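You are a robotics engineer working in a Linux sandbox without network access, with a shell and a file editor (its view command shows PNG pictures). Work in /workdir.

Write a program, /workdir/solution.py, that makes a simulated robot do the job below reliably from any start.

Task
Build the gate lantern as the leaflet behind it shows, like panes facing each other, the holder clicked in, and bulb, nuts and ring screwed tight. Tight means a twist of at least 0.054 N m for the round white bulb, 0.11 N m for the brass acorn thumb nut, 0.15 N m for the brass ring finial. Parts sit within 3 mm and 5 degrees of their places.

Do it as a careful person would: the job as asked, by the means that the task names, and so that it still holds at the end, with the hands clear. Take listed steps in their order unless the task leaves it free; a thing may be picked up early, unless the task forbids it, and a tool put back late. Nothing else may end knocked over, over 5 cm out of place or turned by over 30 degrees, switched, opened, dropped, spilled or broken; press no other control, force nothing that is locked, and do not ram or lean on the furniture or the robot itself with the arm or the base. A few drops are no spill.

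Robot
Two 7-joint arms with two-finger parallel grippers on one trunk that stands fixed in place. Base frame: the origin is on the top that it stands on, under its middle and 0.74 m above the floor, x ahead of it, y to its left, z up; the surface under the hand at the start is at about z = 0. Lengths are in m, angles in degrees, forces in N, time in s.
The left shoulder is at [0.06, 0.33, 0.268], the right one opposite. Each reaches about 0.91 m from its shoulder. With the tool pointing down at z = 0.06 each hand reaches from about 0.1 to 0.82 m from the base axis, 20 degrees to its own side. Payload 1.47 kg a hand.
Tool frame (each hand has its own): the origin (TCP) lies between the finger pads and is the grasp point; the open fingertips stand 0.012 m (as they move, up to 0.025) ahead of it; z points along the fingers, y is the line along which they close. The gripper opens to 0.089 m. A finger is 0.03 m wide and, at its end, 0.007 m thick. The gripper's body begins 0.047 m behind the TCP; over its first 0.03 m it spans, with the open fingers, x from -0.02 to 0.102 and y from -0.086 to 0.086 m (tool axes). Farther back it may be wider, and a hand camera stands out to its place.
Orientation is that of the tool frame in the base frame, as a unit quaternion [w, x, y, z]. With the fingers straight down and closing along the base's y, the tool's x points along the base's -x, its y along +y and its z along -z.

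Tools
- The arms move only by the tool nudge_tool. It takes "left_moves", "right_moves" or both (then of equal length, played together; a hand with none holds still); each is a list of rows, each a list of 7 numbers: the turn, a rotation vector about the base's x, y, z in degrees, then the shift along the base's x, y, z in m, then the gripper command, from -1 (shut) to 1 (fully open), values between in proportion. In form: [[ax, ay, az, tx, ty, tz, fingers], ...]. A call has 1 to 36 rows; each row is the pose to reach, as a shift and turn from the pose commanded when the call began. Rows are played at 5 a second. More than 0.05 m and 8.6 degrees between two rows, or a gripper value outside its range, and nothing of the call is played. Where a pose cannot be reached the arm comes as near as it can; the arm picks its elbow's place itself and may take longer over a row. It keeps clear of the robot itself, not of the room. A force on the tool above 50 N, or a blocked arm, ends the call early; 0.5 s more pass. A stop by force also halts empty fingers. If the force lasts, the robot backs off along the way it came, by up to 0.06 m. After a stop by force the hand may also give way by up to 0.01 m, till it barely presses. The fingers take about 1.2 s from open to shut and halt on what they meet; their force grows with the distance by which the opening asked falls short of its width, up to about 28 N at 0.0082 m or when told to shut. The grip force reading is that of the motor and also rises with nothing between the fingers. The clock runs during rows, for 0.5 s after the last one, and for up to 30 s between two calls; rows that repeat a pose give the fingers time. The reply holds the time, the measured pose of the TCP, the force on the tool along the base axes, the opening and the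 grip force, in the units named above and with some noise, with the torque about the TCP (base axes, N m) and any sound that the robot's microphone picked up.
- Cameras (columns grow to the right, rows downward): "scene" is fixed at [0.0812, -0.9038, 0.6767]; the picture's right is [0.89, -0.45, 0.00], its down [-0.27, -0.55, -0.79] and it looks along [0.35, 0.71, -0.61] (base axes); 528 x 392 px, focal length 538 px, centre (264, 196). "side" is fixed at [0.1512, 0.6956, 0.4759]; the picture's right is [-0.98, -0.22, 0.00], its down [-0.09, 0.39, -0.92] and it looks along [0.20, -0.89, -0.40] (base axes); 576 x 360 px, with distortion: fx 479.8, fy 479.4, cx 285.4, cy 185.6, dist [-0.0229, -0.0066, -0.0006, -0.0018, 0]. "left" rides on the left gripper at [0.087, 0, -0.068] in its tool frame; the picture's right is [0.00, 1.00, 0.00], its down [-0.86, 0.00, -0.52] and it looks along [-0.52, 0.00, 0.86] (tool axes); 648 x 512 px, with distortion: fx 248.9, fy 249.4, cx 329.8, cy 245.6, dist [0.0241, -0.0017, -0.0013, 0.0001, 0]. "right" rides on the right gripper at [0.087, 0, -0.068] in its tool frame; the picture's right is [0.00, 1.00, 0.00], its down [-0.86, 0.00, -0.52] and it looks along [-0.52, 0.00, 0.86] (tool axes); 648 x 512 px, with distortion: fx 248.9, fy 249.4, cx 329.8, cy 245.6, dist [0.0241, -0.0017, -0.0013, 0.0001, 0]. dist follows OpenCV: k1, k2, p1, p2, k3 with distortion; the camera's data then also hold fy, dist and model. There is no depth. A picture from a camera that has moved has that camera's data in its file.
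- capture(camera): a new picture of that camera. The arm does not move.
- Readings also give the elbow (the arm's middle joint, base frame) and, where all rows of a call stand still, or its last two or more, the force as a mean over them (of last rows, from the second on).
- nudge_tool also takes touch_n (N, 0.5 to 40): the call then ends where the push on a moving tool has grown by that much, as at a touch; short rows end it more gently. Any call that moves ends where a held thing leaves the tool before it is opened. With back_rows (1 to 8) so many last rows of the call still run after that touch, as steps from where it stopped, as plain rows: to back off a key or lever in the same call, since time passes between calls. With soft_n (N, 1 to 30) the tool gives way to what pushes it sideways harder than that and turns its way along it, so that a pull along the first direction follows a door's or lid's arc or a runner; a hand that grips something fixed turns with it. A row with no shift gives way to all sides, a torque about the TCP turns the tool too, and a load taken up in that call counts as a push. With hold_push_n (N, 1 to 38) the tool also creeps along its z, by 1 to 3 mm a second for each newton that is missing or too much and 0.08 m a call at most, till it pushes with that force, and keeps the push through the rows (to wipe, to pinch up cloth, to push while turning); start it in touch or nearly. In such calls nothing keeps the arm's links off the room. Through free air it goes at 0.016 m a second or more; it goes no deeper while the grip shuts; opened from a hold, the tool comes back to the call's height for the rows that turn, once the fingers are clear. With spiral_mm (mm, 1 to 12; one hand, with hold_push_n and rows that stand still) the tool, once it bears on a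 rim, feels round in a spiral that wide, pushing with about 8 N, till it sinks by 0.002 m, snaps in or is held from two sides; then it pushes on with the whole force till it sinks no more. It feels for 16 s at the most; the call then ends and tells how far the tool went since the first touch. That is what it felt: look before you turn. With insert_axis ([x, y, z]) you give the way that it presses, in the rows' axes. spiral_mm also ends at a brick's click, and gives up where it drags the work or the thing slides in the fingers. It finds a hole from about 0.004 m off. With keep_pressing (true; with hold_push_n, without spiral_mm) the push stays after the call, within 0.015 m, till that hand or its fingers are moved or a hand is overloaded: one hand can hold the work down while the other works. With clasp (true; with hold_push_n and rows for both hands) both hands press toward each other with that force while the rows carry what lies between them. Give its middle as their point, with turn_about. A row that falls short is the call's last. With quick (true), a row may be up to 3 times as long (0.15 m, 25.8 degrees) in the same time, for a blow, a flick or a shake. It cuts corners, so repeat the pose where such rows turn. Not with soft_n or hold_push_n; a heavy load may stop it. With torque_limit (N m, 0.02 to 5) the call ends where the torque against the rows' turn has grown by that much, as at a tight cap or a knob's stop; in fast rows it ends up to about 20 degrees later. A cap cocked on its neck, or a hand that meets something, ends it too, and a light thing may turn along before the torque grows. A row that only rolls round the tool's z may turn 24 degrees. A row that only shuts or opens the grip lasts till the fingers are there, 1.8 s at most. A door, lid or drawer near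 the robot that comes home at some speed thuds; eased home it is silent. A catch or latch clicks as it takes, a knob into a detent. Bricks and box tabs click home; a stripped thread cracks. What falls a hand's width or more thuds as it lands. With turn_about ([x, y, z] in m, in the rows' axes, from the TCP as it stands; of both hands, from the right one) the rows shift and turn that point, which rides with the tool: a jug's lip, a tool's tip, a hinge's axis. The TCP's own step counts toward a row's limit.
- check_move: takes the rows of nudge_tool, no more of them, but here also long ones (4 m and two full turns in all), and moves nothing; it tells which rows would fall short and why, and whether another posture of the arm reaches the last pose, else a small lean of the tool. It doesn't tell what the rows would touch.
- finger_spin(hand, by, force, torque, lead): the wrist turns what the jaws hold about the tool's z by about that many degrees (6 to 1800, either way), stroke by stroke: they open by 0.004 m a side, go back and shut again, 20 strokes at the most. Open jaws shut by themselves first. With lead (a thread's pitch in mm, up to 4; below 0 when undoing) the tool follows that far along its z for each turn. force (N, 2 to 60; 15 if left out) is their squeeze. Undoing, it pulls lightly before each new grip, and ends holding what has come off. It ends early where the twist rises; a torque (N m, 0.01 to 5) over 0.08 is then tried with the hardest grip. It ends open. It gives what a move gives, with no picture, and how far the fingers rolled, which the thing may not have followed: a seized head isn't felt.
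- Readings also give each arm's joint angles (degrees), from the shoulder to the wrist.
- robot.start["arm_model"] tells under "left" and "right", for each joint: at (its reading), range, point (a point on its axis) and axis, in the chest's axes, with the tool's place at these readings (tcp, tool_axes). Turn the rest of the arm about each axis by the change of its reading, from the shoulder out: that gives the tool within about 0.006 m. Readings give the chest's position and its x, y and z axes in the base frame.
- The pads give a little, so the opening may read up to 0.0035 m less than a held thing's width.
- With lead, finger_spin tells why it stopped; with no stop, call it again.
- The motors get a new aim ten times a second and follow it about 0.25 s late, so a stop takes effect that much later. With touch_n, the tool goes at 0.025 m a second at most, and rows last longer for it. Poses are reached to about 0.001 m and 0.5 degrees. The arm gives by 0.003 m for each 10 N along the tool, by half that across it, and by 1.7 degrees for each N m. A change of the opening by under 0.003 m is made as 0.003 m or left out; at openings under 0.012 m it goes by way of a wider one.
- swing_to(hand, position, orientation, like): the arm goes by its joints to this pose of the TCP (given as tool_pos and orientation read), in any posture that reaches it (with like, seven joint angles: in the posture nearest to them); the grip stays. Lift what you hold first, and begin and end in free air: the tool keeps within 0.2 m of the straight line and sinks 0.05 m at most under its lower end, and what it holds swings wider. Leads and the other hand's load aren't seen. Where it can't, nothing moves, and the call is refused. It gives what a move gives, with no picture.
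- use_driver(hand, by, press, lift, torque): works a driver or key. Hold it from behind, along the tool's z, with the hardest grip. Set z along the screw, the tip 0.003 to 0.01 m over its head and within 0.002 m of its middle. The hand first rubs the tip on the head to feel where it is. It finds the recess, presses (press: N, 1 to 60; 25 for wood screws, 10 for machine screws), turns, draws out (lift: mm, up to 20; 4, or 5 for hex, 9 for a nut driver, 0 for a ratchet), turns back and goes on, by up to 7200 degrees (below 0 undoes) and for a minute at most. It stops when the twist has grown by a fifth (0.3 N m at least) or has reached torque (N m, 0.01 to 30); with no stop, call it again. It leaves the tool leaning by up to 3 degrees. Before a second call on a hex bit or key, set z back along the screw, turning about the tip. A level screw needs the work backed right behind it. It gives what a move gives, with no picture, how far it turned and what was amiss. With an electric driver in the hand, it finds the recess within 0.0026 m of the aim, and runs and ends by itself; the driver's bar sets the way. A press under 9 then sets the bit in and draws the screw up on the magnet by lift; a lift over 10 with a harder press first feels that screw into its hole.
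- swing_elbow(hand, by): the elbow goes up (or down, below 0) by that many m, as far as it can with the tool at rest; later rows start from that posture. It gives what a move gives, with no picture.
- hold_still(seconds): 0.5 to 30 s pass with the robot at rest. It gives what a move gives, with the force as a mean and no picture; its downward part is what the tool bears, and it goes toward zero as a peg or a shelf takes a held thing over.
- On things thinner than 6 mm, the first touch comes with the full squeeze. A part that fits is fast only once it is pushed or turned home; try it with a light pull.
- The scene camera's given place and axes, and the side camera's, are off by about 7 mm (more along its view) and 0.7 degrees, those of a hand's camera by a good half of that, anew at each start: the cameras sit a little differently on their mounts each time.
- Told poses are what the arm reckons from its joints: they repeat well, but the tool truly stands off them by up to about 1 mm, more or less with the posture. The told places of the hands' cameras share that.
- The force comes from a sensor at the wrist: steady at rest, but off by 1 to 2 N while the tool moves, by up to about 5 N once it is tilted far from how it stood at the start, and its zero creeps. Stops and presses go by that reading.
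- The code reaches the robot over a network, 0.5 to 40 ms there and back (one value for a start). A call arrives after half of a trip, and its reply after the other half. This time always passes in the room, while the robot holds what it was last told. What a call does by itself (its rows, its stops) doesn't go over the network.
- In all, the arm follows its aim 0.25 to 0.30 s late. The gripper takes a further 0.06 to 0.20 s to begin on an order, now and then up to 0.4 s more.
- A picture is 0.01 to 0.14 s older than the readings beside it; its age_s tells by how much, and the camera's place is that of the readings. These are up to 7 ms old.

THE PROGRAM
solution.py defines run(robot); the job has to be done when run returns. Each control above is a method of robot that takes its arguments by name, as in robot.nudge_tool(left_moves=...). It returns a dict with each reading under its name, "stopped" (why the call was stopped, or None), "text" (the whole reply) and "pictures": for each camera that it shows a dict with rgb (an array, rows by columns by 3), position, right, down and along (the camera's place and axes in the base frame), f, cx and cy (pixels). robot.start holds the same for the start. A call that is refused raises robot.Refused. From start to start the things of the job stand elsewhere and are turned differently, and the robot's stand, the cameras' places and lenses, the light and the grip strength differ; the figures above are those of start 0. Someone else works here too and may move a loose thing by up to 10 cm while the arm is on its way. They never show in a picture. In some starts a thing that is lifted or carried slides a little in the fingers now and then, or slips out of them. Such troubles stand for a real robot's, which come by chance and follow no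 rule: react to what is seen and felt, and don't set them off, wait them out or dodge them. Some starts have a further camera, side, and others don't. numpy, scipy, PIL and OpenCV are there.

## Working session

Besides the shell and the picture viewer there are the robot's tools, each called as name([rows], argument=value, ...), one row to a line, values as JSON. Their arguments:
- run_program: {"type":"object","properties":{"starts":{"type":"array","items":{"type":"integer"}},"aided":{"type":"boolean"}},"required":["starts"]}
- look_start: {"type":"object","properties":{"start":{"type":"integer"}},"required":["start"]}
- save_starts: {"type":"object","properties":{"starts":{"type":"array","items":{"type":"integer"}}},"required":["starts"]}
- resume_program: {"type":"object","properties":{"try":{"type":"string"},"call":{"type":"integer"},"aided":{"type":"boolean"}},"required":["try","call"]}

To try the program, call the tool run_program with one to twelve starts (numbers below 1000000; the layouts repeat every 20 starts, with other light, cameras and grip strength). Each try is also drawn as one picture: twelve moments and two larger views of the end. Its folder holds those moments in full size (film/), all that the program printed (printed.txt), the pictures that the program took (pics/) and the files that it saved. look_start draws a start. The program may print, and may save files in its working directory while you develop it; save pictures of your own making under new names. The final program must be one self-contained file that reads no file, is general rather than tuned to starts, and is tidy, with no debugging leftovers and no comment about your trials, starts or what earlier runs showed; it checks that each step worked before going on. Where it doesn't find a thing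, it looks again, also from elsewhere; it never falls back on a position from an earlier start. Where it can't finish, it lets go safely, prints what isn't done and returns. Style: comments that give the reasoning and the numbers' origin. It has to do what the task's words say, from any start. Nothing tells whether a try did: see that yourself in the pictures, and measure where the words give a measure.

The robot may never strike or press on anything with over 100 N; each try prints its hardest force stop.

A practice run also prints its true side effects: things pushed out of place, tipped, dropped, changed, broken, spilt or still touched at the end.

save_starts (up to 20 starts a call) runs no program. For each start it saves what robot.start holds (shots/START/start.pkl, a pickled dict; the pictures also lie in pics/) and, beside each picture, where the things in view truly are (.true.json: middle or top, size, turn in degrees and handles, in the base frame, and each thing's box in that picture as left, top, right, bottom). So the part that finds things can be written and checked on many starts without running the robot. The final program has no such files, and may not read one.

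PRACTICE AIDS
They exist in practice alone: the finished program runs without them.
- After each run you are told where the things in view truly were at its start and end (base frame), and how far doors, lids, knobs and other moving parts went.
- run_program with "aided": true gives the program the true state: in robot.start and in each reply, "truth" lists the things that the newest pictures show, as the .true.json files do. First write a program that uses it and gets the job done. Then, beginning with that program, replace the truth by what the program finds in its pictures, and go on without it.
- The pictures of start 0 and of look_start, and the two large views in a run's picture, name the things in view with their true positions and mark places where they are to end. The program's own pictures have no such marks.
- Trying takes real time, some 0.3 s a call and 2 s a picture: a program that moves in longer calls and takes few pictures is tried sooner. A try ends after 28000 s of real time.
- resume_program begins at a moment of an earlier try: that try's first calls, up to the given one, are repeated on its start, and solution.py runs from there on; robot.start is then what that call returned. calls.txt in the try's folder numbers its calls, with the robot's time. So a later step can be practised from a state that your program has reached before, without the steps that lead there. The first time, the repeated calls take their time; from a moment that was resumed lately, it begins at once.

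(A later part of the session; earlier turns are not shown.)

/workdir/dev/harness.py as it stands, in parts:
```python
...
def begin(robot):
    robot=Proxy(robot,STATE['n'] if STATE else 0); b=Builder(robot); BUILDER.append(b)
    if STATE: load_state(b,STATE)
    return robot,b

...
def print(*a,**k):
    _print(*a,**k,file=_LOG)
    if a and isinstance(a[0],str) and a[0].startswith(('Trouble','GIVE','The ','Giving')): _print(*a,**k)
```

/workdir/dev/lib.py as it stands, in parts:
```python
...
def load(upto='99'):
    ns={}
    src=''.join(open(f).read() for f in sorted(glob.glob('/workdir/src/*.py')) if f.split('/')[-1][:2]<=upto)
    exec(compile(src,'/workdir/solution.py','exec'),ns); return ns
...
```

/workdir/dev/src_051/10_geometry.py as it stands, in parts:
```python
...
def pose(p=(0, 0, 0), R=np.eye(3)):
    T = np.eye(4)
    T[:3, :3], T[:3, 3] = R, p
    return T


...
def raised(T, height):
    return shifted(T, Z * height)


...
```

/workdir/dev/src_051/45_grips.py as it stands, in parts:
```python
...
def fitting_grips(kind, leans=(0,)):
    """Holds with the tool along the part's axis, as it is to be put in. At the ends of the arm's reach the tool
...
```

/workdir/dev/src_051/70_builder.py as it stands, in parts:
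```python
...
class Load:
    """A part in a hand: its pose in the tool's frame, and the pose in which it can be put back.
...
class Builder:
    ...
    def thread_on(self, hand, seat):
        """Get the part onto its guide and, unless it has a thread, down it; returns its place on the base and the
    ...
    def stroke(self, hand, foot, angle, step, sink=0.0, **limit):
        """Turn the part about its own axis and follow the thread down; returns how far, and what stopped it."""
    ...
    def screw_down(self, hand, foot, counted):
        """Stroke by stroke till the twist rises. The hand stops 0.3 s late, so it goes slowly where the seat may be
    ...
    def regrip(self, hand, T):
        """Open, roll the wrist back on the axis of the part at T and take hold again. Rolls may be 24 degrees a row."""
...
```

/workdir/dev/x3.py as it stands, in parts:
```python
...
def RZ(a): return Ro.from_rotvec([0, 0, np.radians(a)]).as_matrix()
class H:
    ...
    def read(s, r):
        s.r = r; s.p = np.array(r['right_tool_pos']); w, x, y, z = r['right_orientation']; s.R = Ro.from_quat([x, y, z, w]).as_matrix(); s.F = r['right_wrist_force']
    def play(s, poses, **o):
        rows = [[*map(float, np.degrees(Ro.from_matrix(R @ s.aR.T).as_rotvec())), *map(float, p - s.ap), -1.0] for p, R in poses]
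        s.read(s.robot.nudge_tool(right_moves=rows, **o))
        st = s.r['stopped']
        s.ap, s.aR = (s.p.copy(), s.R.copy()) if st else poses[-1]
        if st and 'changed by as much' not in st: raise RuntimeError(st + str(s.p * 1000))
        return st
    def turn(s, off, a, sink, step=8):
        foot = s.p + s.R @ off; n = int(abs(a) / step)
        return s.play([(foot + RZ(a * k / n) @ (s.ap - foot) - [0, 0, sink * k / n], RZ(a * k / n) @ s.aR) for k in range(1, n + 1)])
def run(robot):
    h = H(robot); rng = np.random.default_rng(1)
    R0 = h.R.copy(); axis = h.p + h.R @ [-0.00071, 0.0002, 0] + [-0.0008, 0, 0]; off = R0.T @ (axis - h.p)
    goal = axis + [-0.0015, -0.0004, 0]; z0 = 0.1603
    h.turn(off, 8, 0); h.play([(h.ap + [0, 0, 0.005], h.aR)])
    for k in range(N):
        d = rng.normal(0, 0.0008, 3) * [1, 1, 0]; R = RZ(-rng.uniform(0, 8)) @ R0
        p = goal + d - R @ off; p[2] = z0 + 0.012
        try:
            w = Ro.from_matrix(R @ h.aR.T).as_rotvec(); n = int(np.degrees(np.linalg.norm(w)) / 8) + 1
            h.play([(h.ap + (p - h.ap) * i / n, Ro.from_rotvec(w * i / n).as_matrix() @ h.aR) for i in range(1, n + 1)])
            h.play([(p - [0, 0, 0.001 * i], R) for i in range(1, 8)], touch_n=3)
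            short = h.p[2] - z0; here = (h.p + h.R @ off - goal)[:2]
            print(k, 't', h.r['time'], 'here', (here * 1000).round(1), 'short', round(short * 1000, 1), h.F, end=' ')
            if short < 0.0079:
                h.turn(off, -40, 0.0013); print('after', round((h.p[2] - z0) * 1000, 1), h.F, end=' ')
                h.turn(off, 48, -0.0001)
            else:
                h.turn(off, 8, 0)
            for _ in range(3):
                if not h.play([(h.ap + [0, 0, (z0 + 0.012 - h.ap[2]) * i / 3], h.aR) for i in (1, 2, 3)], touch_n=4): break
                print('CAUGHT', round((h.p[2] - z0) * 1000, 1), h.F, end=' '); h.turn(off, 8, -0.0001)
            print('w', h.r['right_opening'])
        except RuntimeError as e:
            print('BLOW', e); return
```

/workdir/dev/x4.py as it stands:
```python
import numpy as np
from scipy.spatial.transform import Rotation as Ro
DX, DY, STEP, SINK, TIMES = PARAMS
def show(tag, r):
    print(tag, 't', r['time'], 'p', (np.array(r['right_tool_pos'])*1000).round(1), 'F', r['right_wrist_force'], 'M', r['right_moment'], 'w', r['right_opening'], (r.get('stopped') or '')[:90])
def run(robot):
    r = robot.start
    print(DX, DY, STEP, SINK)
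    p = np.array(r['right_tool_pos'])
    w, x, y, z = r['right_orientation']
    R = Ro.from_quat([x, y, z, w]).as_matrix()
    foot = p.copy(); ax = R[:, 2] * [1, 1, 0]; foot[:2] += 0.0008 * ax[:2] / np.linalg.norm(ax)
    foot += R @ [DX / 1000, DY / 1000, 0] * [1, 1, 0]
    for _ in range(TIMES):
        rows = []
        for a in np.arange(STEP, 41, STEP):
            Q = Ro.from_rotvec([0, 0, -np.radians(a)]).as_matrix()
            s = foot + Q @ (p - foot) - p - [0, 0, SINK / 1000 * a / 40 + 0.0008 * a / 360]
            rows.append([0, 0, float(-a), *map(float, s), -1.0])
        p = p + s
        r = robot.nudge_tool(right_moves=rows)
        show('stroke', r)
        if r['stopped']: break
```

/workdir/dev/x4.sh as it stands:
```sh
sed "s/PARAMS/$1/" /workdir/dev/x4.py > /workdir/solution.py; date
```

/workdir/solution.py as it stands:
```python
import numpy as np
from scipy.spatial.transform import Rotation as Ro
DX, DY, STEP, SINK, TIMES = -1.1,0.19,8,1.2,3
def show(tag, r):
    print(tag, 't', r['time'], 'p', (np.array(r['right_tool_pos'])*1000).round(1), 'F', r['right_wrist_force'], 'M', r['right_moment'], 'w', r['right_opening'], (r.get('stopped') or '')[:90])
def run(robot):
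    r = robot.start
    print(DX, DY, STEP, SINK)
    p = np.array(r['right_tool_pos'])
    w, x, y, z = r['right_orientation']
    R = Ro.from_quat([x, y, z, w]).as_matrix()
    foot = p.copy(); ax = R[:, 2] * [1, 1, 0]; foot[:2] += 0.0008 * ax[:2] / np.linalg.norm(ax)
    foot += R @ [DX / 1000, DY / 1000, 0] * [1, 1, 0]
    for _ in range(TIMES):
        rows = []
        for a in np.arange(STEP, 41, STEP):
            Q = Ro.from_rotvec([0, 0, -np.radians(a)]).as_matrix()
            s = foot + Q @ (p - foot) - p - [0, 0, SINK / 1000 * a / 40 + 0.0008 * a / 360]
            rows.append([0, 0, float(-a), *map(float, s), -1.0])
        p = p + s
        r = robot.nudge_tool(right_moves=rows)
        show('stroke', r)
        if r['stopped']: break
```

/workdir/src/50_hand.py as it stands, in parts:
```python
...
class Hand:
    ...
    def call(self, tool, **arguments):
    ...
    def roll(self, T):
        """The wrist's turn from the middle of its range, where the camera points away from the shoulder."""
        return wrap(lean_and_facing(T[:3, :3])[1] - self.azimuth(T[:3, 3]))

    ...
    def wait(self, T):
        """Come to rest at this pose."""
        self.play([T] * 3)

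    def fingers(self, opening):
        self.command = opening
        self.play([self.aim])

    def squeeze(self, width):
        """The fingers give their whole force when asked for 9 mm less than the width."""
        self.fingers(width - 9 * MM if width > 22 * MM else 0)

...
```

resume_program(try="052_start109", call=444, aided=true)

```text
start 109: the program ran to its end; ended at 811 s after 3 calls; force stops 0; side effects: la nut2 is still touched; picture: runs/057_start109/film.png
truly, at the start (base frame, m): silver cone reflector middle [0.347, 0.06, 0.032], turned -76.0 degrees; grooved corner post middle [0.255, 0.155, 0.06], turned -90.0 degrees; amber pane middle [0.255, 0.245, 0.056], turned -90.0 degrees; grooved corner post middle [0.325, 0.155, 0.06], turned -90.0 degrees; opal pane middle [0.325, 0.245, 0.056], turned -90.0 degrees; grooved corner post middle [0.395, 0.155, 0.06], turned -90.0 degrees; amber pane middle [0.395, 0.245, 0.056], turned -90.0 degrees; grooved corner post middle [0.465, 0.155, 0.06], turned -90.0 degrees; opal pane middle [0.465, 0.245, 0.056], turned -90.0 degrees; square top frame middle [0.345, -0.22, 0.031], turned -90.0 degrees; copper lantern roof middle [0.47, -0.22, 0.047], turned -90.0 degrees; black rain disc middle [0.34, -0.345, 0.027], turned -90.0 degrees; ivory lamp holder middle [0.255, 0.07, 0.035], turned -90.0 degrees; round white bulb middle [0.415, 0.075, 0.049], turned -90.0 degrees; brass acorn thumb nut middle [0.245, -0.18, 0.021], turned -90.0 degrees; brass acorn thumb nut middle [0.245, -0.235, 0.021], turned -90.0 degrees
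truly, at the end (base frame, m): silver cone reflector middle [0.35, -0.055, 0.05], turned -61.0 degrees; grooved corner post middle [0.396, -0.009, 0.077], turned -90.0 degrees; amber pane middle [0.349, -0.01, 0.08], turned 0.0 degrees; grooved corner post middle [0.396, -0.101, 0.078], turned -90.0 degrees; opal pane middle [0.396, -0.055, 0.08], turned -90.0 degrees; grooved corner post middle [0.304, -0.101, 0.078], turned -180.0 degrees; amber pane middle [0.35, -0.102, 0.08], turned 0.0 degrees; grooved corner post middle [0.304, -0.009, 0.078], turned -180.0 degrees; opal pane middle [0.304, -0.055, 0.08], turned -90.0 degrees; square top frame middle [0.35, -0.054, 0.128], turned -90.0 degrees; copper lantern roof middle [0.47, -0.22, 0.047], turned -90.0 degrees; black rain disc middle [0.34, -0.345, 0.027], turned -90.0 degrees; ivory lamp holder middle [0.35, -0.055, 0.053], turned -92.0 degrees; round white bulb middle [0.35, -0.056, 0.094], turned 69.0 degrees; brass acorn thumb nut middle [0.245, -0.18, 0.021], turned -90.0 degrees; brass acorn thumb nut middle [0.245, -0.235, 0.021], turned -90.0 degrees
-0.71 0.19 4 1.2
stroke t 806.2 p [ 395.5 -100.3  167.3] F [1.4, -1.9, 3.4] M [0.02, -0.1, 0.0] w 0.0166 
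stroke t 808.7 p [ 395.9 -100.5  164.7] F [1.6, -2.4, 2.1] M [0.07, -0.1, 0.01] w 0.0166 
stroke t 811.3 p [ 396.2 -100.6  164.6] F [-1.3, -2.8, 5.2] M [0.04, -0.09, 0.0] w 0.0166
```

```bash
bash /workdir/dev/x4.sh "-1.1,0.19,8,1.2,3"
```

```text
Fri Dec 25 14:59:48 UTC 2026
```

resume_program(try="052_start109", call=444, aided=true)

```text
start 109: the program ran to its end; ended at 805 s after 1 calls; force stops 1, the hardest at 119 N; side effects: la pane0 on the floor; la pane3 on the floor; la frame on the floor; la nut2 is still touched; picture: runs/058_start109/film.png
truly, at the start (base frame, m): silver cone reflector middle [0.347, 0.06, 0.032], turned -76.0 degrees; grooved corner post middle [0.255, 0.155, 0.06], turned -90.0 degrees; amber pane middle [0.255, 0.245, 0.056], turned -90.0 degrees; grooved corner post middle [0.325, 0.155, 0.06], turned -90.0 degrees; opal pane middle [0.325, 0.245, 0.056], turned -90.0 degrees; grooved corner post middle [0.395, 0.155, 0.06], turned -90.0 degrees; amber pane middle [0.395, 0.245, 0.056], turned -90.0 degrees; grooved corner post middle [0.465, 0.155, 0.06], turned -90.0 degrees; opal pane middle [0.465, 0.245, 0.056], turned -90.0 degrees; square top frame middle [0.345, -0.22, 0.031], turned -90.0 degrees; copper lantern roof middle [0.47, -0.22, 0.047], turned -90.0 degrees; black rain disc middle [0.34, -0.345, 0.027], turned -90.0 degrees; ivory lamp holder middle [0.255, 0.07, 0.035], turned -90.0 degrees; round white bulb middle [0.415, 0.075, 0.049], turned -90.0 degrees; brass acorn thumb nut middle [0.245, -0.18, 0.021], turned -90.0 degrees; brass acorn thumb nut middle [0.245, -0.235, 0.021], turned -90.0 degrees
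truly, at the end (base frame, m): silver cone reflector middle [0.437, -0.223, 0.052], turned 76.0 degrees; grooved corner post middle [0.414, -0.16, 0.079], turned -25.0 degrees; grooved corner post middle [0.498, -0.203, 0.084], turned 24.0 degrees; opal pane middle [0.582, 0.923, 0.058], turned 57.0 degrees; grooved corner post middle [0.454, -0.278, 0.091], turned -73.0 degrees; amber pane middle [0.533, -0.25, 0.063], turned -24.0 degrees; grooved corner post middle [0.375, -0.244, 0.086], turned -43.0 degrees; copper lantern roof middle [0.52, -0.328, 0.047], turned -84.0 degrees; black rain disc middle [0.335, -0.347, 0.027], turned -90.0 degrees; ivory lamp holder middle [0.437, -0.224, 0.055], turned -20.0 degrees; round white bulb middle [0.44, -0.224, 0.096], turned 141.0 degrees; brass acorn thumb nut middle [0.242, -0.181, 0.021], turned -90.0 degrees; brass acorn thumb nut middle [0.243, -0.236, 0.021], turned -90.0 degrees; brass acorn thumb nut middle [0.459, -0.027, 0.266], turned -112.0 degrees; brass acorn thumb nut middle [0.415, -0.162, 0.14], turned 18.0 degrees; brass ring finial middle [0.376, -0.436, 0.009], turned 115.0 degrees
-1.1 0.19 8 1.2
stroke t 804.9 p [449.7 -28.4 281.6] F [-0.1, -0.9, 4.3] M [0.09, 0.17, 0.05] w 0.0166 stopped in row 4 (right hand): the force on the tool passed its limit at 119 N (the readin
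```

```bash
cd /workdir; cp dev/final_051.py solution.py; ls -la runs/054_start109 runs/054_start109/film
```

```text
runs/054_start109:
total 940
drwxr-xr-x   3 agent agent   4096 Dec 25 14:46 .
drwxr-xr-x 152 agent agent   4096 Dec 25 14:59 ..
-rw-r--r--   1 agent agent   9810 Jan  1  1970 calls.txt
drwxr-xr-x   2 agent agent   4096 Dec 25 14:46 film
-rw-r--r--   1 agent agent 928761 Jan  1  1970 film.png
-rw-r--r--   1 agent agent    963 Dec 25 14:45 printed.txt
-rw-r--r--   1 agent agent   1213 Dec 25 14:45 solution.py

runs/054_start109/film:
total 3296
drwxr-xr-x 2 agent agent   4096 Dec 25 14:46 .
drwxr-xr-x 3 agent agent   4096 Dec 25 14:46 ..
-rw-r--r-- 1 agent agent 276162 Jan  1  1970 00_800s.png
-rw-r--r-- 1 agent agent 276162 Jan  1  1970 01_800s.png
-rw-r--r-- 1 agent agent 276162 Jan  1  1970 02_800s.png
-rw-r--r-- 1 agent agent 276162 Jan  1  1970 03_800s.png
-rw-r--r-- 1 agent agent 276162 Jan  1  1970 04_800s.png
-rw-r--r-- 1 agent agent 276162 Jan  1  1970 05_800s.png
-rw-r--r-- 1 agent agent 281257 Jan  1  1970 06_805s.png
-rw-r--r-- 1 agent agent 281257 Jan  1  1970 07_805s.png
-rw-r--r-- 1 agent agent 281257 Jan  1  1970 08_805s.png
-rw-r--r-- 1 agent agent 281257 Jan  1  1970 09_805s.png
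-rw-r--r-- 1 agent agent 281257 Jan  1  1970 10_805s.png
-rw-r--r-- 1 agent agent 281257 Jan  1  1970 11_805s.png
```

View /workdir/runs/054_start109/film.png

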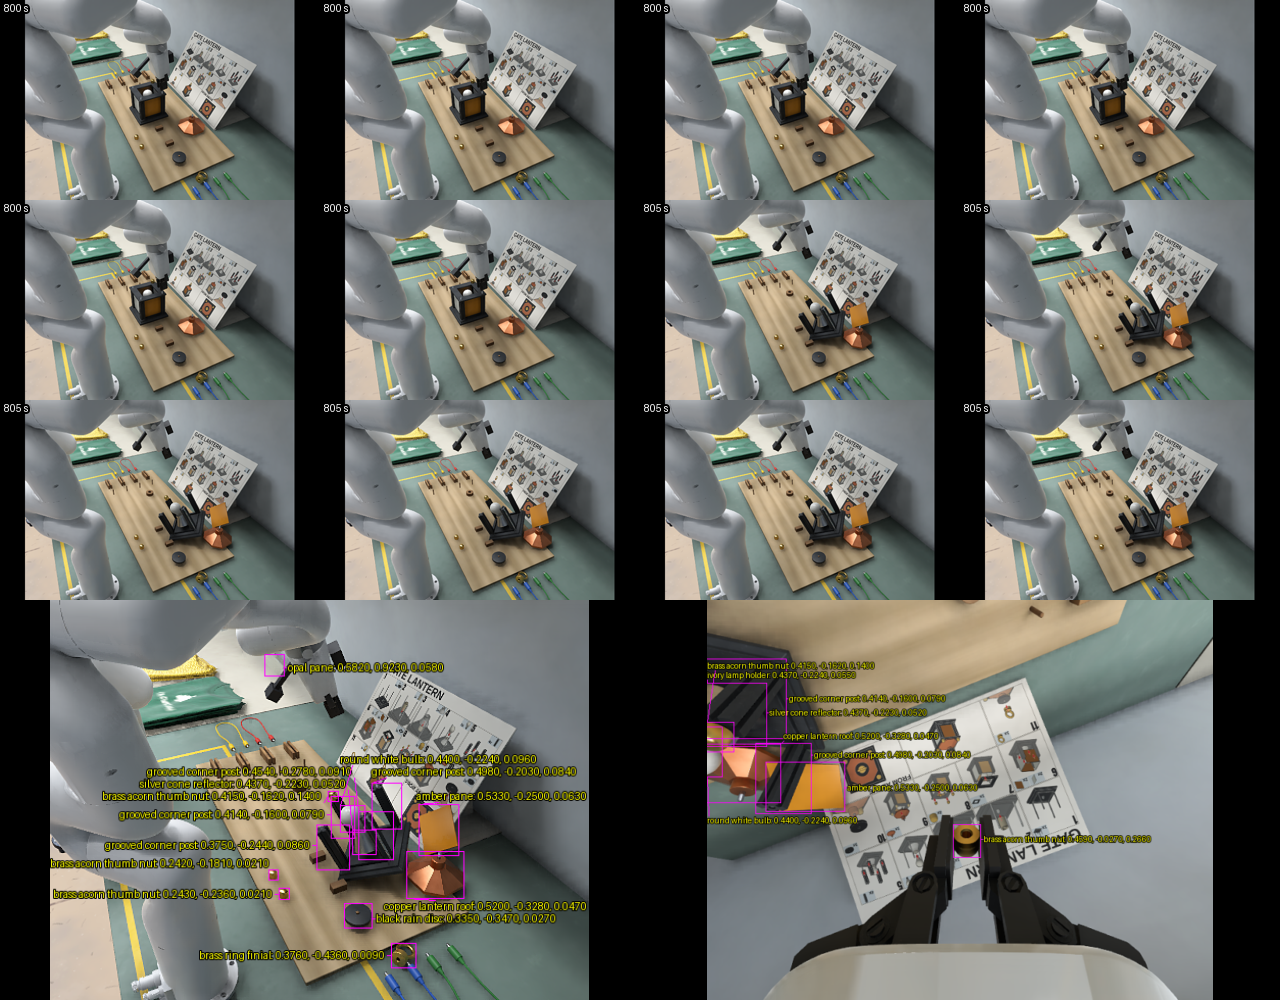

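```bash
cd /workdir; python - <<'EOF'
s=open('dev/x3.py').read()
s=s[:s.index('def run(robot):')]+'''
def run(robot):
    h = H(robot); rng = np.random.default_rng(2)
    R0 = h.R.copy(); axis = h.p + h.R @ [-0.00071, 0.0002, 0] + [-0.0008, 0, 0]; off = R0.T @ (axis - h.p)
    goal = axis + [-0.0005, -0.0002, 0]; z0 = 0.1603
    h.turn(off, 8, 0); h.play([(h.ap + [0, 0, 0.005], h.aR)])
    for k in range(16):
        a = rng.uniform(0, 2 * np.pi); d = 0.0011 * np.array([np.cos(a), np.sin(a), 0]); R = RZ(-rng.uniform(40, 60)) @ R0
        p = goal + d - R @ off; p[2] = z0 + 0.012
        try:
            w = Ro.from_matrix(R @ h.aR.T).as_rotvec(); n = int(np.degrees(np.linalg.norm(w)) / 8) + 1
            h.play([(h.ap + (p - h.ap) * i / n, Ro.from_rotvec(w * i / n).as_matrix() @ h.aR) for i in range(1, n + 1)])
            h.play([(p - [0, 0, 0.001 * i], R) for i in range(1, 8)], touch_n=3)
            short = h.p[2] - z0; here = (h.p + h.R @ off - goal)[:2]
            print(k, 't', h.r['time'], 'here', (here * 1000).round(1), 'short', round(short * 1000, 1), h.F, end=' ')
            if short > 0.0058:
                foot = h.p + h.R @ off
                seq = [-8, -16, -24, -16, -8, 0] * 5
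                h.play([(foot + RZ(a) @ (h.ap - foot) - [0, 0, 0.0006], RZ(a) @ h.aR) for a in seq])
                print('after', round((h.p[2] - z0) * 1000, 1), h.F, end=' ')
            h.turn(off, 48, -0.0002)
            for _ in range(3):
                if not h.play([(h.ap + [0, 0, (z0 + 0.012 - h.ap[2]) * i / 7], h.aR) for i in range(1, 8)], touch_n=3): break
                print('CAUGHT', round((h.p[2] - z0) * 1000, 1), h.F, end=' '); h.turn(off, 8, -0.0001)
            print('w', h.r['right_opening'])
        except RuntimeError as e:
            print('BLOW', e); return
'''
open('dev/x5.py','w').write(s)
EOF
cp dev/x5.py solution.py
```

```text
(no output)
```

resume_program(try="052_start109", call=444, aided=true)

```text
start 109: the program ran to its end; ended at 945 s after 69 calls; force stops 0; side effects: la nut2 is still touched; picture: runs/059_start109/film.png
truly, at the start (base frame, m): silver cone reflector middle [0.347, 0.06, 0.032], turned -76.0 degrees; grooved corner post middle [0.255, 0.155, 0.06], turned -90.0 degrees; amber pane middle [0.255, 0.245, 0.056], turned -90.0 degrees; grooved corner post middle [0.325, 0.155, 0.06], turned -90.0 degrees; opal pane middle [0.325, 0.245, 0.056], turned -90.0 degrees; grooved corner post middle [0.395, 0.155, 0.06], turned -90.0 degrees; amber pane middle [0.395, 0.245, 0.056], turned -90.0 degrees; grooved corner post middle [0.465, 0.155, 0.06], turned -90.0 degrees; opal pane middle [0.465, 0.245, 0.056], turned -90.0 degrees; square top frame middle [0.345, -0.22, 0.031], turned -90.0 degrees; copper lantern roof middle [0.47, -0.22, 0.047], turned -90.0 degrees; black rain disc middle [0.34, -0.345, 0.027], turned -90.0 degrees; ivory lamp holder middle [0.255, 0.07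, 0.035], turned -90.0 degrees; round white bulb middle [0.415, 0.075, 0.049], turned -90.0 degrees; brass acorn thumb nut middle [0.245, -0.18, 0.021], turned -90.0 degrees; brass acorn thumb nut middle [0.245, -0.235, 0.021], turned -90.0 degrees
truly, at the end (base frame, m): silver cone reflector middle [0.329, -0.016, 0.05], turned -82.0 degrees; grooved corner post middle [0.392, 0.004, 0.077], turned -118.0 degrees; amber pane middle [0.35, 0.026, 0.08], turned -28.0 degrees; grooved corner post middle [0.35, -0.078, 0.078], turned -117.0 degrees; opal pane middle [0.371, -0.037, 0.08], turned -117.0 degrees; grooved corner post middle [0.268, -0.036, 0.078], turned 153.0 degrees; amber pane middle [0.308, -0.056, 0.08], turned -27.0 degrees; grooved corner post middle [0.309, 0.046, 0.078], turned 153.0 degrees; opal pane middle [0.289, 0.006, 0.08], turned -117.0 degrees; square top frame middle [0.328, -0.017, 0.128], turned -117.0 degrees; copper lantern roof middle [0.47, -0.22, 0.047], turned -90.0 degrees; black rain disc middle [0.34, -0.345, 0.027], turned -90.0 degrees; ivory lamp holder middle [0.329, -0.016, 0.053], turned -119.0 degrees; round white bulb middle [0.328, -0.016, 0.094], turned 42.0 degrees; brass acorn thumb nut middle [0.245, -0.18, 0.021], turned -90.0 degrees; brass acorn thumb nut middle [0.245, -0.235, 0.021], turned -90.0 degrees
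0 t 809.2 here [-0.1  0.9] short 7.4 [0.2, -0.7, 1.4] after 7.3 [-0.2, -0.4, 0.6] w 0.017
1 t 823.3 here [-0.2 -0.3] short 7.2 [0.8, 1.8, 1.5] after 7.2 [0.5, 1.0, 3.0] w 0.0166
2 t 837.2 here [-1.1 -1.8] short 9.9 [-0.5, -0.3, 1.1] after 9.0 [-0.4, -0.5, 0.4] w 0.0166
3 t 851.0 here [0.6 1. ] short 4.7 [-0.2, -0.5, 0.5] w 0.0166
4 t 858.8 here [0.1 0.9] short 5.2 [-0.3, -0.4, 0.3] w 0.0166
5 t 866.0 here [-0.7 -0.8] short 4.4 [-0.3, -0.4, 0.2] w 0.0166
6 t 873.9 here [-1.2  0.7] short 4.6 [-0.3, -0.5, 0.3] w 0.0166
7 t 881.3 here [-1.3  0.7] short 4.5 [-0.4, -0.5, 0.4] w 0.0166
8 t 888.9 here [1.3 0.2] short 4.5 [-0.4, -0.3, 0.4] w 0.0166
9 t 896.1 here [-0.6  1. ] short 4.8 [-0.2, -0.5, 0.4] w 0.0166
10 t 903.7 here [-0.8  1.1] short 5.2 [-0.3, -0.6, 0.2] w 0.0166
11 t 911.3 here [ 0.8 -0.1] short 4.2 [-0.3, -0.4, 0.3] w 0.0166
12 t 919.0 here [-0.5  1.6] short 4.3 [-0.3, -0.4, 0.4] w 0.0166
13 t 926.4 here [-1.1  0.8] short 4.7 [-0.3, -0.4, 0.5] w 0.0166
14 t 933.6 here [1.1 0.9] short 4.7 [-0.2, -0.4, 0.4] w 0.0166
15 t 941.4 here [0.7 1.4] short 5.2 [-0.2, -0.3, 0.4] w 0.0166
```

```bash
cd /workdir; cp dev/final_051.py solution.py
```

```text
(no output)
```

```bash
cd /workdir; cat > dev/s1.py <<'EOF'
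import re,glob,numpy as np
rows=[]
for f in sorted(glob.glob('runs/04[4-9]_*/log.txt')+glob.glob('runs/05[0-2]_*/log.txt')):
    kind=None; first=True; prev=[]
    for l in open(f):
        m=re.match(r'== SEAT \d+ (.*)',l)
        if m: kind=m.group(1); first=True
        if l.startswith('  lantern'): first=True
        m=re.search(r'nudge (\w) .*?p=\[(.*?)\]',l)
        if m: prev=(prev+[(m.group(1),np.array(eval(m.group(2))))])[-2:]
        m=re.match(r'  peck \[\s*(\S+)\s+(\S+)\s*\] short (\S+)',l)
        if m and kind in('nut','ring finial','bulb'):
            rows.append((kind,first,float(m.group(1)),float(m.group(2)),float(m.group(3)),prev[1][0],*(prev[1][1]-prev[0][1])[:2],f)); first=False
for kind in ('nut','ring finial','bulb'):
    A=np.array([r[2:5] for r in rows if r[0]==kind and r[1]])
    print(kind,len(A),'first pecks; all',sum(r[0]==kind for r in rows),'mean',A.mean(0).round(2),'sd',A.std(0).round(2))
    print(np.histogram(A[:,2],np.arange(3,12.1,0.5) if kind!='bulb' else np.arange(4,20)))
for h in 'rl':
  A=np.array([r[2:5]+r[6:8] for r in rows if r[0]=='nut' and r[1] and r[5]==h])
  if not len(A): continue
  print(h,len(A))
  for lo,hi in((0,5.5),(5.5,7.9),(7.9,20)):
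    B=A[(A[:,2]>=lo)&(A[:,2]<hi)]
    print('  ',lo,hi,len(B),B.mean(0).round(2),B.std(0).round(2))
print([r[2:5] for r in rows if r[0]=='nut' and r[1] and r[4]>5.5])
rng=np.random.default_rng(1)
for k in range(10):
    d=rng.normal(0,0.8,3); rng.uniform(0,8); print(k,d[:2].round(1))
EOF
python dev/s1.py
```

```text
nut 58 first pecks; all 291 mean [-0.36  0.04  7.29] sd [0.4  0.34 2.68]
(array([ 0,  0,  2, 10,  7,  5,  2,  4,  4,  3,  6,  1,  4,  1,  4,  2,  0,
        0]), array([ 3. ,  3.5,  4. ,  4.5,  5. ,  5.5,  6. ,  6.5,  7. ,  7.5,  8. ,
        8.5,  9. ,  9.5, 10. , 10.5, 11. , 11.5, 12. ]))
ring finial 9 first pecks; all 15 mean [-0.   -0.11  5.1 ] sd [0.41 0.28 0.96]
(array([0, 0, 2, 5, 0, 0, 0, 1, 1, 0, 0, 0, 0, 0, 0, 0, 0, 0]), array([ 3. ,  3.5,  4. ,  4.5,  5. ,  5.5,  6. ,  6.5,  7. ,  7.5,  8. ,
        8.5,  9. ,  9.5, 10. , 10.5, 11. , 11.5, 12. ]))
bulb 12 first pecks; all 18 mean [-0.19  0.26  9.78] sd [0.25 0.38 2.55]
(array([0, 0, 0, 0, 4, 6, 1, 0, 0, 0, 0, 0, 0, 0, 1]), array([ 4,  5,  6,  7,  8,  9, 10, 11, 12, 13, 14, 15, 16, 17, 18, 19]))
r 57
   0 5.5 18 [-0.35 -0.06  4.82  0.07 -0.11] [0.3  0.29 0.31 0.42 0.46]
   5.5 7.9 18 [-0.52  0.14  6.65  0.34  0.14] [0.48 0.2  0.75 0.55 0.26]
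   7.9 20 21 [-2.000e-01  1.000e-02  1.007e+01  1.600e-01 -2.000e-02] [0.34 0.44 2.36 0.35 0.4 ]
l 1
   0 5.5 1 [-0.6  0.5  4.7  0.7 -0.7] [0. 0. 0. 0. 0.]
   5.5 7.9 0 [nan nan nan nan nan] [nan nan nan nan nan]
   7.9 20 0 [nan nan nan nan nan] [nan nan nan nan nan]
[(-0.3, -0.1, 8.3), (-0.3, -0.1, 8.2), (-0.4, 0.2, 7.8), (-0.4, 0.6, 7.5), (0.1, 0.5, 8.1), (-0.3, -0.1, 7.1), (-0.3, 0.1, 5.6), (-0.4, 0.2, 6.3), (-0.4, -0.1, 6.5), (-0.7, 0.2, 6.6), (-1.3, 0.2, 5.9), (0.3, -0.0, 6.1), (-0.5, 0.1, 7.3), (-0.5, -0.5, 9.4), (-0.3, 0.1, 8.5), (-0.7, 0.3, 10.3), (-0.0, 0.5, 10.0), (0.1, 0.7, 10.1), (-0.7, -0.7, 10.7), (0.0, -0.7, 10.7), (-0.1, 0.2, 10.3), (-0.1, -0.5, 12.6), (0.3, -0.2, 9.7), (0.3, 0.0, 9.2), (0.1, 0.3, 8.0), (0.5, -0.0, 5.9), (-1.1, 0.3, 6.9), (-0.6, 0.3, 7.3), (-0.5, -0.2, 7.6), (-1.0, 0.2, 8.2), (-0.0, 0.3, 17.1), (0.0, -0.8, 9.2), (-0.5, -0.2, 9.0), (-0.5, 0.4, 15.8), (-0.2, 0.6, 8.1), (-0.1, -0.0, 7.4), (-1.5, 0.4, 6.9)]
0 [0.3 0.7]
1 [0.7 0.4]
2 [0.3 0.2]
3 [-0.6 -0.1]
4 [ 0.  -0.2]
5 [ 0.  -0.2]
6 [-2.2 -1.5]
7 [0.2 0.2]
8 [-0.3  1.6]
9 [-0.4 -1.3]/workdir/dev/s1.py:24: RuntimeWarning: Mean of empty slice.
  print('  ',lo,hi,len(B),B.mean(0).round(2),B.std(0).round(2))
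numpy/_core/_methods.py:136: RuntimeWarning: invalid value encountered in divide
  ret = um.true_divide(
numpy/_core/_methods.py:222: RuntimeWarning: Degrees of freedom <= 0 for slice
  ret = _var(a, axis=axis, dtype=dtype, out=out, ddof=ddof,
numpy/_core/_methods.py:180: RuntimeWarning: invalid value encountered in divide
  arrmean = um.true_divide(arrmean, div, out=arrmean,
numpy/_core/_methods.py:211: RuntimeWarning: invalid value encountered in divide
  ret = um.true_divide(
```

```bash
cd /workdir; for d in runs/04[0-9]_* runs/05[01]_*; do f=$d/printed.txt; [ -f $f ] || continue; n=$(grep -c '^Trouble:' $f); e=$(grep -E '^(The lantern|GIVE|Giving)' $f | head -1 | cut -c1-80); c=$(wc -l < $d/calls.txt); s=$(grep -c 'slipped' $f); echo "$(basename $d) calls=$c troubles=$n slips=$s $e"; done
```

```text
040_start21 calls=92 troubles=0 slips=0 
040_start48 calls=89 troubles=0 slips=0 
040_start50 calls=88 troubles=0 slips=0 
040_start55 calls=89 troubles=0 slips=0 
041_start48 calls=138 troubles=0 slips=0 
041_start54 calls=136 troubles=0 slips=0 
041_start56 calls=132 troubles=0 slips=0 
042_start62 calls=681 troubles=8 slips=1 GIVE UP seven attempts at one step failed
042_start68 calls=600 troubles=0 slips=0 The lantern is built.
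042_start69 calls=575 troubles=0 slips=0 The lantern is built.
042_start70 calls=382 troubles=7 slips=1 GIVE UP seven attempts at one step failed
042_start71 calls=719 troubles=1 slips=0 The lantern is built.
042_start75 calls=811 troubles=2 slips=1 The lantern is built.
042_start77 calls=674 troubles=1 slips=1 The lantern is built.
042_start83 calls=745 troubles=2 slips=1 The lantern is built.
042_start86 calls=648 troubles=1 slips=0 The lantern is built.
042_start92 calls=757 troubles=3 slips=1 The lantern is built.
043_start80 calls=502 troubles=8 slips=0 GIVE UP seven attempts at one step failed
043_start81 calls=575 troubles=10 slips=0 GIVE UP seven attempts at one step failed
043_start84 calls=1282 troubles=17 slips=1 GIVE UP seven attempts at one step failed
043_start85 calls=645 troubles=11 slips=1 GIVE UP seven attempts at one step failed
043_start87 calls=985 troubles=12 slips=0 GIVE UP seven attempts at one step failed
043_start93 calls=746 troubles=11 slips=0 GIVE UP seven attempts at one step failed
044_start80 calls=443 troubles=2 slips=1 
045_start80 calls=310 troubles=0 slips=0 
046_start80 calls=433 troubles=0 slips=4 
047_start80 calls=390 troubles=0 slips=8 
048_start80 calls=404 troubles=0 slips=7 
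049_start80 calls=380 troubles=0 slips=5 
050_start100 calls=650 troubles=1 slips=0 The lantern is built.
050_start101 calls=930 troubles=10 slips=0 GIVE UP nine attempts at one step failed
050_start102 calls=742 troubles=0 slips=0 The lantern is built.
050_start103 calls=596 troubles=0 slips=0 The lantern is built.
050_start104 calls=571 troubles=9 slips=4 GIVE UP nine attempts at one step failed
050_start105 calls=663 troubles=1 slips=0 The lantern is built.
050_start106 calls=684 troubles=1 slips=0 The lantern is built.
050_start107 calls=1869 troubles=11 slips=1 The lantern is built.
050_start108 calls=737 troubles=3 slips=2 The lantern is built.
050_start109 calls=628 troubles=1 slips=0 The lantern is built.
051_start110 calls=811 troubles=2 slips=1 The lantern is built.
051_start111 calls=695 troubles=1 slips=1 The lantern is built.
051_start112 calls=666 troubles=1 slips=0 The lantern is built.
051_start113 calls=735 troubles=3 slips=2 The lantern is built.
051_start114 calls=587 troubles=0 slips=0 The lantern is built.
051_start115 calls=629 troubles=1 slips=0 The lantern is built.
051_start116 calls=675 troubles=1 slips=1 The lantern is built.
051_start117 calls=666 troubles=0 slips=0 The lantern is built.
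051_start118 calls=586 troubles=0 slips=0 The lantern is built.
051_start119 calls=716 troubles=2 slips=2 The lantern is built.
```

```bash
cd /workdir; cat > dev/s2.py <<'EOF'
import re,glob,numpy as np
for f in sorted(glob.glob('runs/042_*/log.txt')+glob.glob('runs/05[0-2]_*/log.txt')):
    out=[]; g=[]; last=None; free=None; ends=[]
    L=open(f).read().split('\n')
    for i,l in enumerate(L):
        m=re.search(r'Mz=(\S+) w=(\S+)/(\S+)',l)
        if m: last=[float(x) for x in m.groups()]
        m=re.match(r"  stroke (\S+) 3 \{'torque_limit': 0.132\}.*(True|False)",l)
        if m:
            out.append(m.group(1)+('' if m.group(2)=='True' else '!')); g.append(last[2])
            z=[float(x) for x in re.findall(r'Mz=(\S+)',' '.join(L[i+1:i+7]))]
            if len(z)>=4: ends.append(z[0]-np.mean(z[1:4]))
    if out: print(f[5:-8],'grip',round(np.median(g),1),'turned',out,'rest twist',np.round(ends,2))
EOF
python dev/s2.py
python - <<'EOF'
import re,numpy as np
for s in (103,109):
    L=open(f'/workdir/runs/052_start{s}/log.txt').read().split('\n')
    for i,l in enumerate(L):
        if l.startswith('The undoing twist nut'):
            z=[float(re.search(r'Mz=(\S+)',x).group(1)) for x in L[i-12:i]]
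            free=[float(re.search(r'Mz=(\S+)',x).group(1)) for x in L[i:i+16] if re.search(r'w=\S+/0\.\d',x)]
            print(s,np.round(np.mean(free)-np.array(z),2),'free',free)
EOF
```

```text
042_start62 grip 25.6 turned ['33', '36', '21'] rest twist [0.13 0.06 0.05]
042_start68 grip 27.8 turned ['9', '23', '19', '11'] rest twist [0.11 0.13 0.13 0.14]
042_start69 grip 28.0 turned ['19', '21', '18', '21'] rest twist [0.09 0.11 0.08 0.05]
042_start71 grip 26.9 turned ['16', '23', '26', '7', '6'] rest twist [0.11 0.09 0.08 0.03 0.07]
042_start75 grip 27.6 turned ['12', '21', '16', '14'] rest twist [0.12 0.16 0.13 0.11]
042_start77 grip 27.8 turned ['12', '18', '18', '12'] rest twist [0.09 0.11 0.11 0.13]
042_start83 grip 24.8 turned ['47', '24', '24', '22'] rest twist [0.05 0.06 0.05 0.08]
042_start86 grip 28.1 turned ['11', '18', '18', '12'] rest twist [0.09 0.16 0.09 0.08]
042_start92 grip 28.0 turned ['32', '19', '21', '20'] rest twist [0.1  0.11 0.14 0.09]
050_start100 grip 28.0 turned ['51', '34', '21', '13'] rest twist [0.08 0.06 0.09 0.08]
050_start101 grip 27.8 turned ['15', '19', '17', '60!', '11'] rest twist [0.06 0.1  0.09 0.08 0.09]
050_start102 grip 25.1 turned ['15', '16', '16', '20'] rest twist [0.06 0.12 0.06 0.02]
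050_start103 grip 24.2 turned ['15', '24', '33', '15'] rest twist [0.06 0.08 0.03 0.11]
050_start105 grip 25.8 turned ['35', '20', '29', '11'] rest twist [0.03 0.12 0.1  0.05]
050_start106 grip 28.0 turned ['14', '22', '15', '16'] rest twist [0.1  0.11 0.05 0.  ]
050_start107 grip 28.1 turned ['8', '13', '15', '10'] rest twist [0.17 0.11 0.12 0.07]
050_start108 grip 26.2 turned ['19', '13', '25', '14'] rest twist [0.03 0.02 0.06 0.04]
050_start109 grip 28.0 turned ['16', '14', '32', '17'] rest twist [0.09 0.13 0.11 0.11]
052_start103 grip 24.0 turned ['21', '2', '28', '6', '13', '3', '35', '2'] rest twist [0.09 0.07 0.01 0.08 0.02 0.05 0.1  0.12]
052_start109 grip 27.8 turned ['16', '1'] rest twist [0.05 0.08]
103 [0.11 0.1  0.04 0.09 0.1  0.08 0.09 0.06 0.07 0.06 0.06 0.05] free [-0.01, -0.01, -0.01]
103 [0.04 0.07 0.07 0.05 0.05 0.04 0.06 0.07 0.08 0.06 0.06 0.1 ] free [-0.01, -0.02, -0.02]
103 [0.07 0.07 0.05 0.05 0.02 0.05 0.04 0.06 0.01 0.06 0.04 0.09] free [-0.02, -0.01, -0.01, 0.0]
103 [0.09 0.06 0.03 0.07 0.06 0.06 0.03 0.05 0.07 0.04 0.09 0.07] free [-0.02, -0.02, -0.01]
109 [0.08 0.1  0.12 0.07 0.11 0.07 0.09 0.08 0.08 0.05 0.08 0.06] free [-0.02, -0.02, -0.02]
```

```bash
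cd /workdir; sed -n 1,75p src/45_grips.py; cat src/20_gripper.py; grep -n "NUT" src/35_parts.py; cat dev/build.py
```

```text
# ---------------------------------------------------------------- where to take hold

# Grips are ranked by their clearance. Other merits are counted as so many millimetres of it.
ROOMY = 6 * MM      # more clearance than this makes no grip better

# The fingertips' heights over the foot, the width held, the facings that come to the same, and the shift to the side.
# The deeper hold is the safer one; the frame and the disc allow it while they lie on their carriers.
ROUND, SQUARE, FACES = range(0, 360, 15), (0, 90, 180, 270), (90, 270)
HOLDS = {HOLDER: ((27,), 26, ROUND, 0), REFLECTOR: ((30,), 34, ROUND, 0), BULB: ((39, 45), 41, ROUND, 0),
         POST: ((72,), 18, SQUARE, 0), AMBER: ((58, 68), 3, FACES, 0), OPAL: ((58, 68), 3, FACES, 0),
         FRAME: ((-7, 1.2), 25, SQUARE, 46.5), NUT: ((2.5,), 17, ROUND, 0), ROOF: ((39,), 26, ROUND, 0),
         DISC: ((-4, 1.5), 48, ROUND, 0), RING: ((21,), 6.9, FACES, 0)}


class Grip:
    """A hold on a part: the tool's pose in the part's frame, the width between the pads, and how wide they come."""

    def __init__(self, tool, width, play=10 * MM, merit=0.0, makeshift=False):
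        self.tool, self.width, self.merit, self.makeshift = tool, width, merit, makeshift
        self.opening = min(max(width + play, 14 * MM), WIDEST)      # under 12 mm the fingers go by way of wider
        self.straight = self

    def reach(self, kind):
        """How far the fingertips go past the part's nearest point."""
        return fingertip(self.opening) - apply(inv(self.tool), kind.skin)[:, 2].min()


def clearance(tool, grip, points):
    """The least distance from the points to the room that the gripper sweeps as it comes along its z and shuts."""
    p = (apply(inv(tool), points) / MM).astype(np.float32)
    p[:, 1] = np.abs(p[:, 1])
    p = p[(p[:, 0] > -70) & (p[:, 0] < 120) & (p[:, 1] < 105) & (p[:, 2] < 38)]
    both = np.array([gripper_boxes(grip.opening), gripper_boxes(grip.width)], np.float32)
    least = 12.0
    for low, high in zip(both[..., ::2].min(0), both[..., 1::2].max(0)):
        near = p[p[:, 2] < high[2] + least]
        if high[1] > 0 and len(near):
            gap = np.maximum(np.maximum(low * [1, 1, 0] - [0, 0, 1e3] - near, near - high), 0)
            least = min(least, np.sqrt((gap * gap).sum(1).min()))
    return least * MM


def fitting_grips(kind, leans=(0,)):
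    """Holds with the tool along the part's axis, as it is to be put in. At the ends of the arm's reach the tool
    leans about the pads' line; their lower corners then stay as high as before, and come nearer to the part."""
    tips, width, facings, aside = HOLDS[kind]
    for tip, facing, side, play in itertools.product(tips, facings, {aside, -aside}, (12, 7)):
        for lean in leans:
            along = np.sign(lean) * min(abs(lean) / 3, 7)
            T = pose(down(facing)[:, 1] * side * MM + Z * tip * MM, down(facing) @ turn(Y, lean))
            T = raised(T @ pose(X * along * MM), (15 - abs(along)) * np.sin(np.radians(abs(lean))) * MM)
            merit = 0.3 * (play - 12) - 0.1 * abs(lean) - 0.4 * (tip - tips[0])
            grip = Grip(backed(T, fingertip(width * MM)), width * MM, play * MM, merit * MM)
            grip.straight = straight = straight if lean else grip
            yield grip


def passing_grips(thing):
    """Holds from above on a part that does not stand, for passing it to the other hand. The pads close across its
    axis and must meet it along a line, or it would swivel between them. Leaning the tool keeps a finger off what
    lies close by; with the camera towards the foot, the other hand has most room."""
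    kind = thing.kind
    level = thing.T[:3, :3].T @ down(heading(thing.T[:3, 2]))
    rolls = (-wrap(heading(level[:, 1]), 90),) if kind in (POST, *PANES) else (0, -12, 12, -24, 24)
    depths = (0,) if kind in PANES else (2.5, 4.5, 7)       # of the fingertips, past the part's axis
    for flip, lean, roll in itertools.product((0, 180), (0, -15, 15, -30, 30), rolls):
        R = turn(Z, roll) @ level @ turn(Z, flip) @ turn(Y, lean)
        for height, depth in itertools.product(np.arange(-9 * MM, kind.height / 2, 3 * MM), depths):
            tip = pose(Z * height + R[:, 2] * depth * MM, R)
            x, y, ahead = apply(inv(tip), kind.skin).T / MM
            half = np.abs(y[(np.abs(x) < 16.5) & (ahead < 1.5)]).max(initial=0)
            met = kind.skin[(np.abs(x) < 14.5) & (ahead < -1) & (np.abs(y) > half - 0.5), 2]
            if len(met) and np.ptp(met) > 6 * MM:


# ---------------------------------------------------------------- the gripper's shape

WIDEST = 88.8 * MM
CAMERA_SEAT = pose([0.087, 0, -0.068], np.array([[0, 1, 0], [-0.8549, 0, -0.5188], [-0.5188, 0, 0.8549]]).T)


def fingertip(opening):
    """How far the fingertips stand ahead of the TCP: 12 mm when open, up to 25 mm on their 55 mm links."""
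    return -0.030 + np.sqrt(0.055 ** 2 - (0.0355 - (WIDEST - opening) / 2) ** 2)


def gripper_boxes(opening):
    """Boxes (mm, tool frame) round pads, finger backs, knuckles, body and camera, measured on side views."""
    y, t = opening / MM / 2, fingertip(opening) / MM
    finger = [(-15, 15, y, y + 7, t - 42, t), (-9, 9, y, y + 13, t - 42, t - 9),
              (-16, 16, y + 1, y + 28, t - 56, t - 42), (-16, 16, y + 1, y + 49, t - 95, t - 56)]
    mirrored = [(x0, x1, -y1, -y0, z0, z1) for x0, x1, y0, y1, z0, z1 in finger]
    return finger + mirrored + [(-22, 22, -53, 53, -80, -47), (-38, 38, -53, 53, -190, -80),
                                (-56, -33, -14, 14, -120, -83), (70, 108, -12, 12, -102, -58)]


def gripper_mesh(opening):
    boxes = [box(*b) for b in gripper_boxes(opening)]
    return sum(boxes[1:], boxes[0])


@lru_cache(maxsize=32)
def gripper_points(opening):
    """Points on the gripper's boxes, about 5 mm apart."""
    clouds = []
    for b in gripper_boxes(opening):
        axes = [np.linspace(lo, hi, int((hi - lo) / 5) + 2) for lo, hi in zip(b[::2], b[1::2])]
        grid = np.stack(np.meshgrid(*axes, indexing='ij'), -1)
        skin = np.ones(grid.shape[:3], bool)
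        skin[1:-1, 1:-1, 1:-1] = False
        clouds.append(grid[skin])
    return np.concatenate(clouds) * MM


def down(facing):
    """The tool pointing straight down, its camera on the side that this heading names."""
    return turn(Z, facing) @ np.diag([1.0, -1.0, -1.0])


def lean_and_facing(R):
    """A tool's orientation as down(facing) followed by a lean (rotation vector)."""
    lean = swing(-Z, R[:, 2])
    return rotvec(lean), heading(lean.T @ R[:, 0])
98:NUT = Kind('nut', lathe([(0, 0), (8.4, 0), (8.4, 10.5), (7.9, 12.5), (6.7, 14.3), (4.8, 15.8), (2.5, 16.7),
"""build.py [dev_run.py [state.pkl]]; without arguments the debug lines are left out"""
import glob,sys,base64,zlib,re
src=''.join(open(f).read() for f in sorted(glob.glob('/workdir/src/*.py')))
if len(sys.argv)>1:
    src+='\n\n'+open('/workdir/dev/harness.py').read()
    if len(sys.argv)>2: src+='\nimport base64,zlib\nSTATE=pickle.loads(zlib.decompress(base64.b64decode(%r)))\n'%base64.b64encode(zlib.compress(open(sys.argv[2],'rb').read()))
    else: src+='\nSTATE=None\n'
    src+=open(sys.argv[1]).read()
else:
    src=''.join(l for l in src.splitlines(True) if not re.search(r"print\('  |print\(hand.name|grip\.note|# debug$",l))
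open('/workdir/solution.py','w').write(src)
compile(src,'solution.py','exec')
```

```bash
cd /workdir; cat > dev/r13.py <<'EOF'
def run(robot):
    robot,b=begin(robot); hand=b.hands[0]; hand.aim=hand.T; hand.command=0
    grip=[g for g in fitting_grips(NUT,(0,8,-8)) if np.allclose(g.tool[:3,2],[-0.14,0,-0.99],atol=0.02) and g.tool[0,0]>0.9][0]
    hand.load=Load(NUT,grip,None); seat=SEATS[13]
    hand.go(raised(hand.aim,0.012),step=0.004)
    place,line=b.thread_on(hand,seat)
    foot=b.screw_down(hand,pose((line@hand.load.T)[:3,3]),counted=True)
    def trial(tag,limits,pace,cmd=None,angle=60):
        out=[]
        for lim in limits:
            if hand.roll(hand.T)<angle+5-STROKE: b.regrip(hand,foot)
            elif cmd is None or cmd<0.02:
                load,hand.load=hand.load,None; hand.fingers(0.024); hand.squeeze(0.017); hand.load=load
            if cmd is not None: hand.fingers(cmd)
            hand.wait(hand.T); z=hand.moment[2]; g=hand.reply['right_grasp_force']
            t,s=b.stroke(hand,foot,angle,pace,torque_limit=lim)
            out.append((lim,round(t),bool(s),round(float(z),2),round(float(hand.moment[2]),2)))
        print('The',tag,'pace',pace,'grip',g,out)
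    trial('first',(0.09,0.11,0.13,0.15,0.17,0.19,0.22),3)
    trial('open',(0.02,0.03,0.04,0.05),3,0.026)
    trial('open',(0.03,0.05),12,0.026,120)
    trial('again',(0.11,0.13,0.15,0.17),3)
    trial('fast',(0.15,0.18,0.21),8,None,96)
    trial('weak',(0.09,0.11,0.13,0.15),3,0.0125)
    b.regrip(hand,foot)
    for tq in (0.11,0.15,0.2):
        hand.load=None
        r=hand.call('finger_spin',hand='right',by=60,force=60,torque=tq,lead=0.8)
        print('The spin',tq,[l for l in r['text'].split('\n') if not l.startswith(('left_','chest','right_j','right_e','right_o'))])
EOF
python dev/build.py dev/r13.py runs/052_start109/state_13_429.pkl
```

```text
(no output)
```

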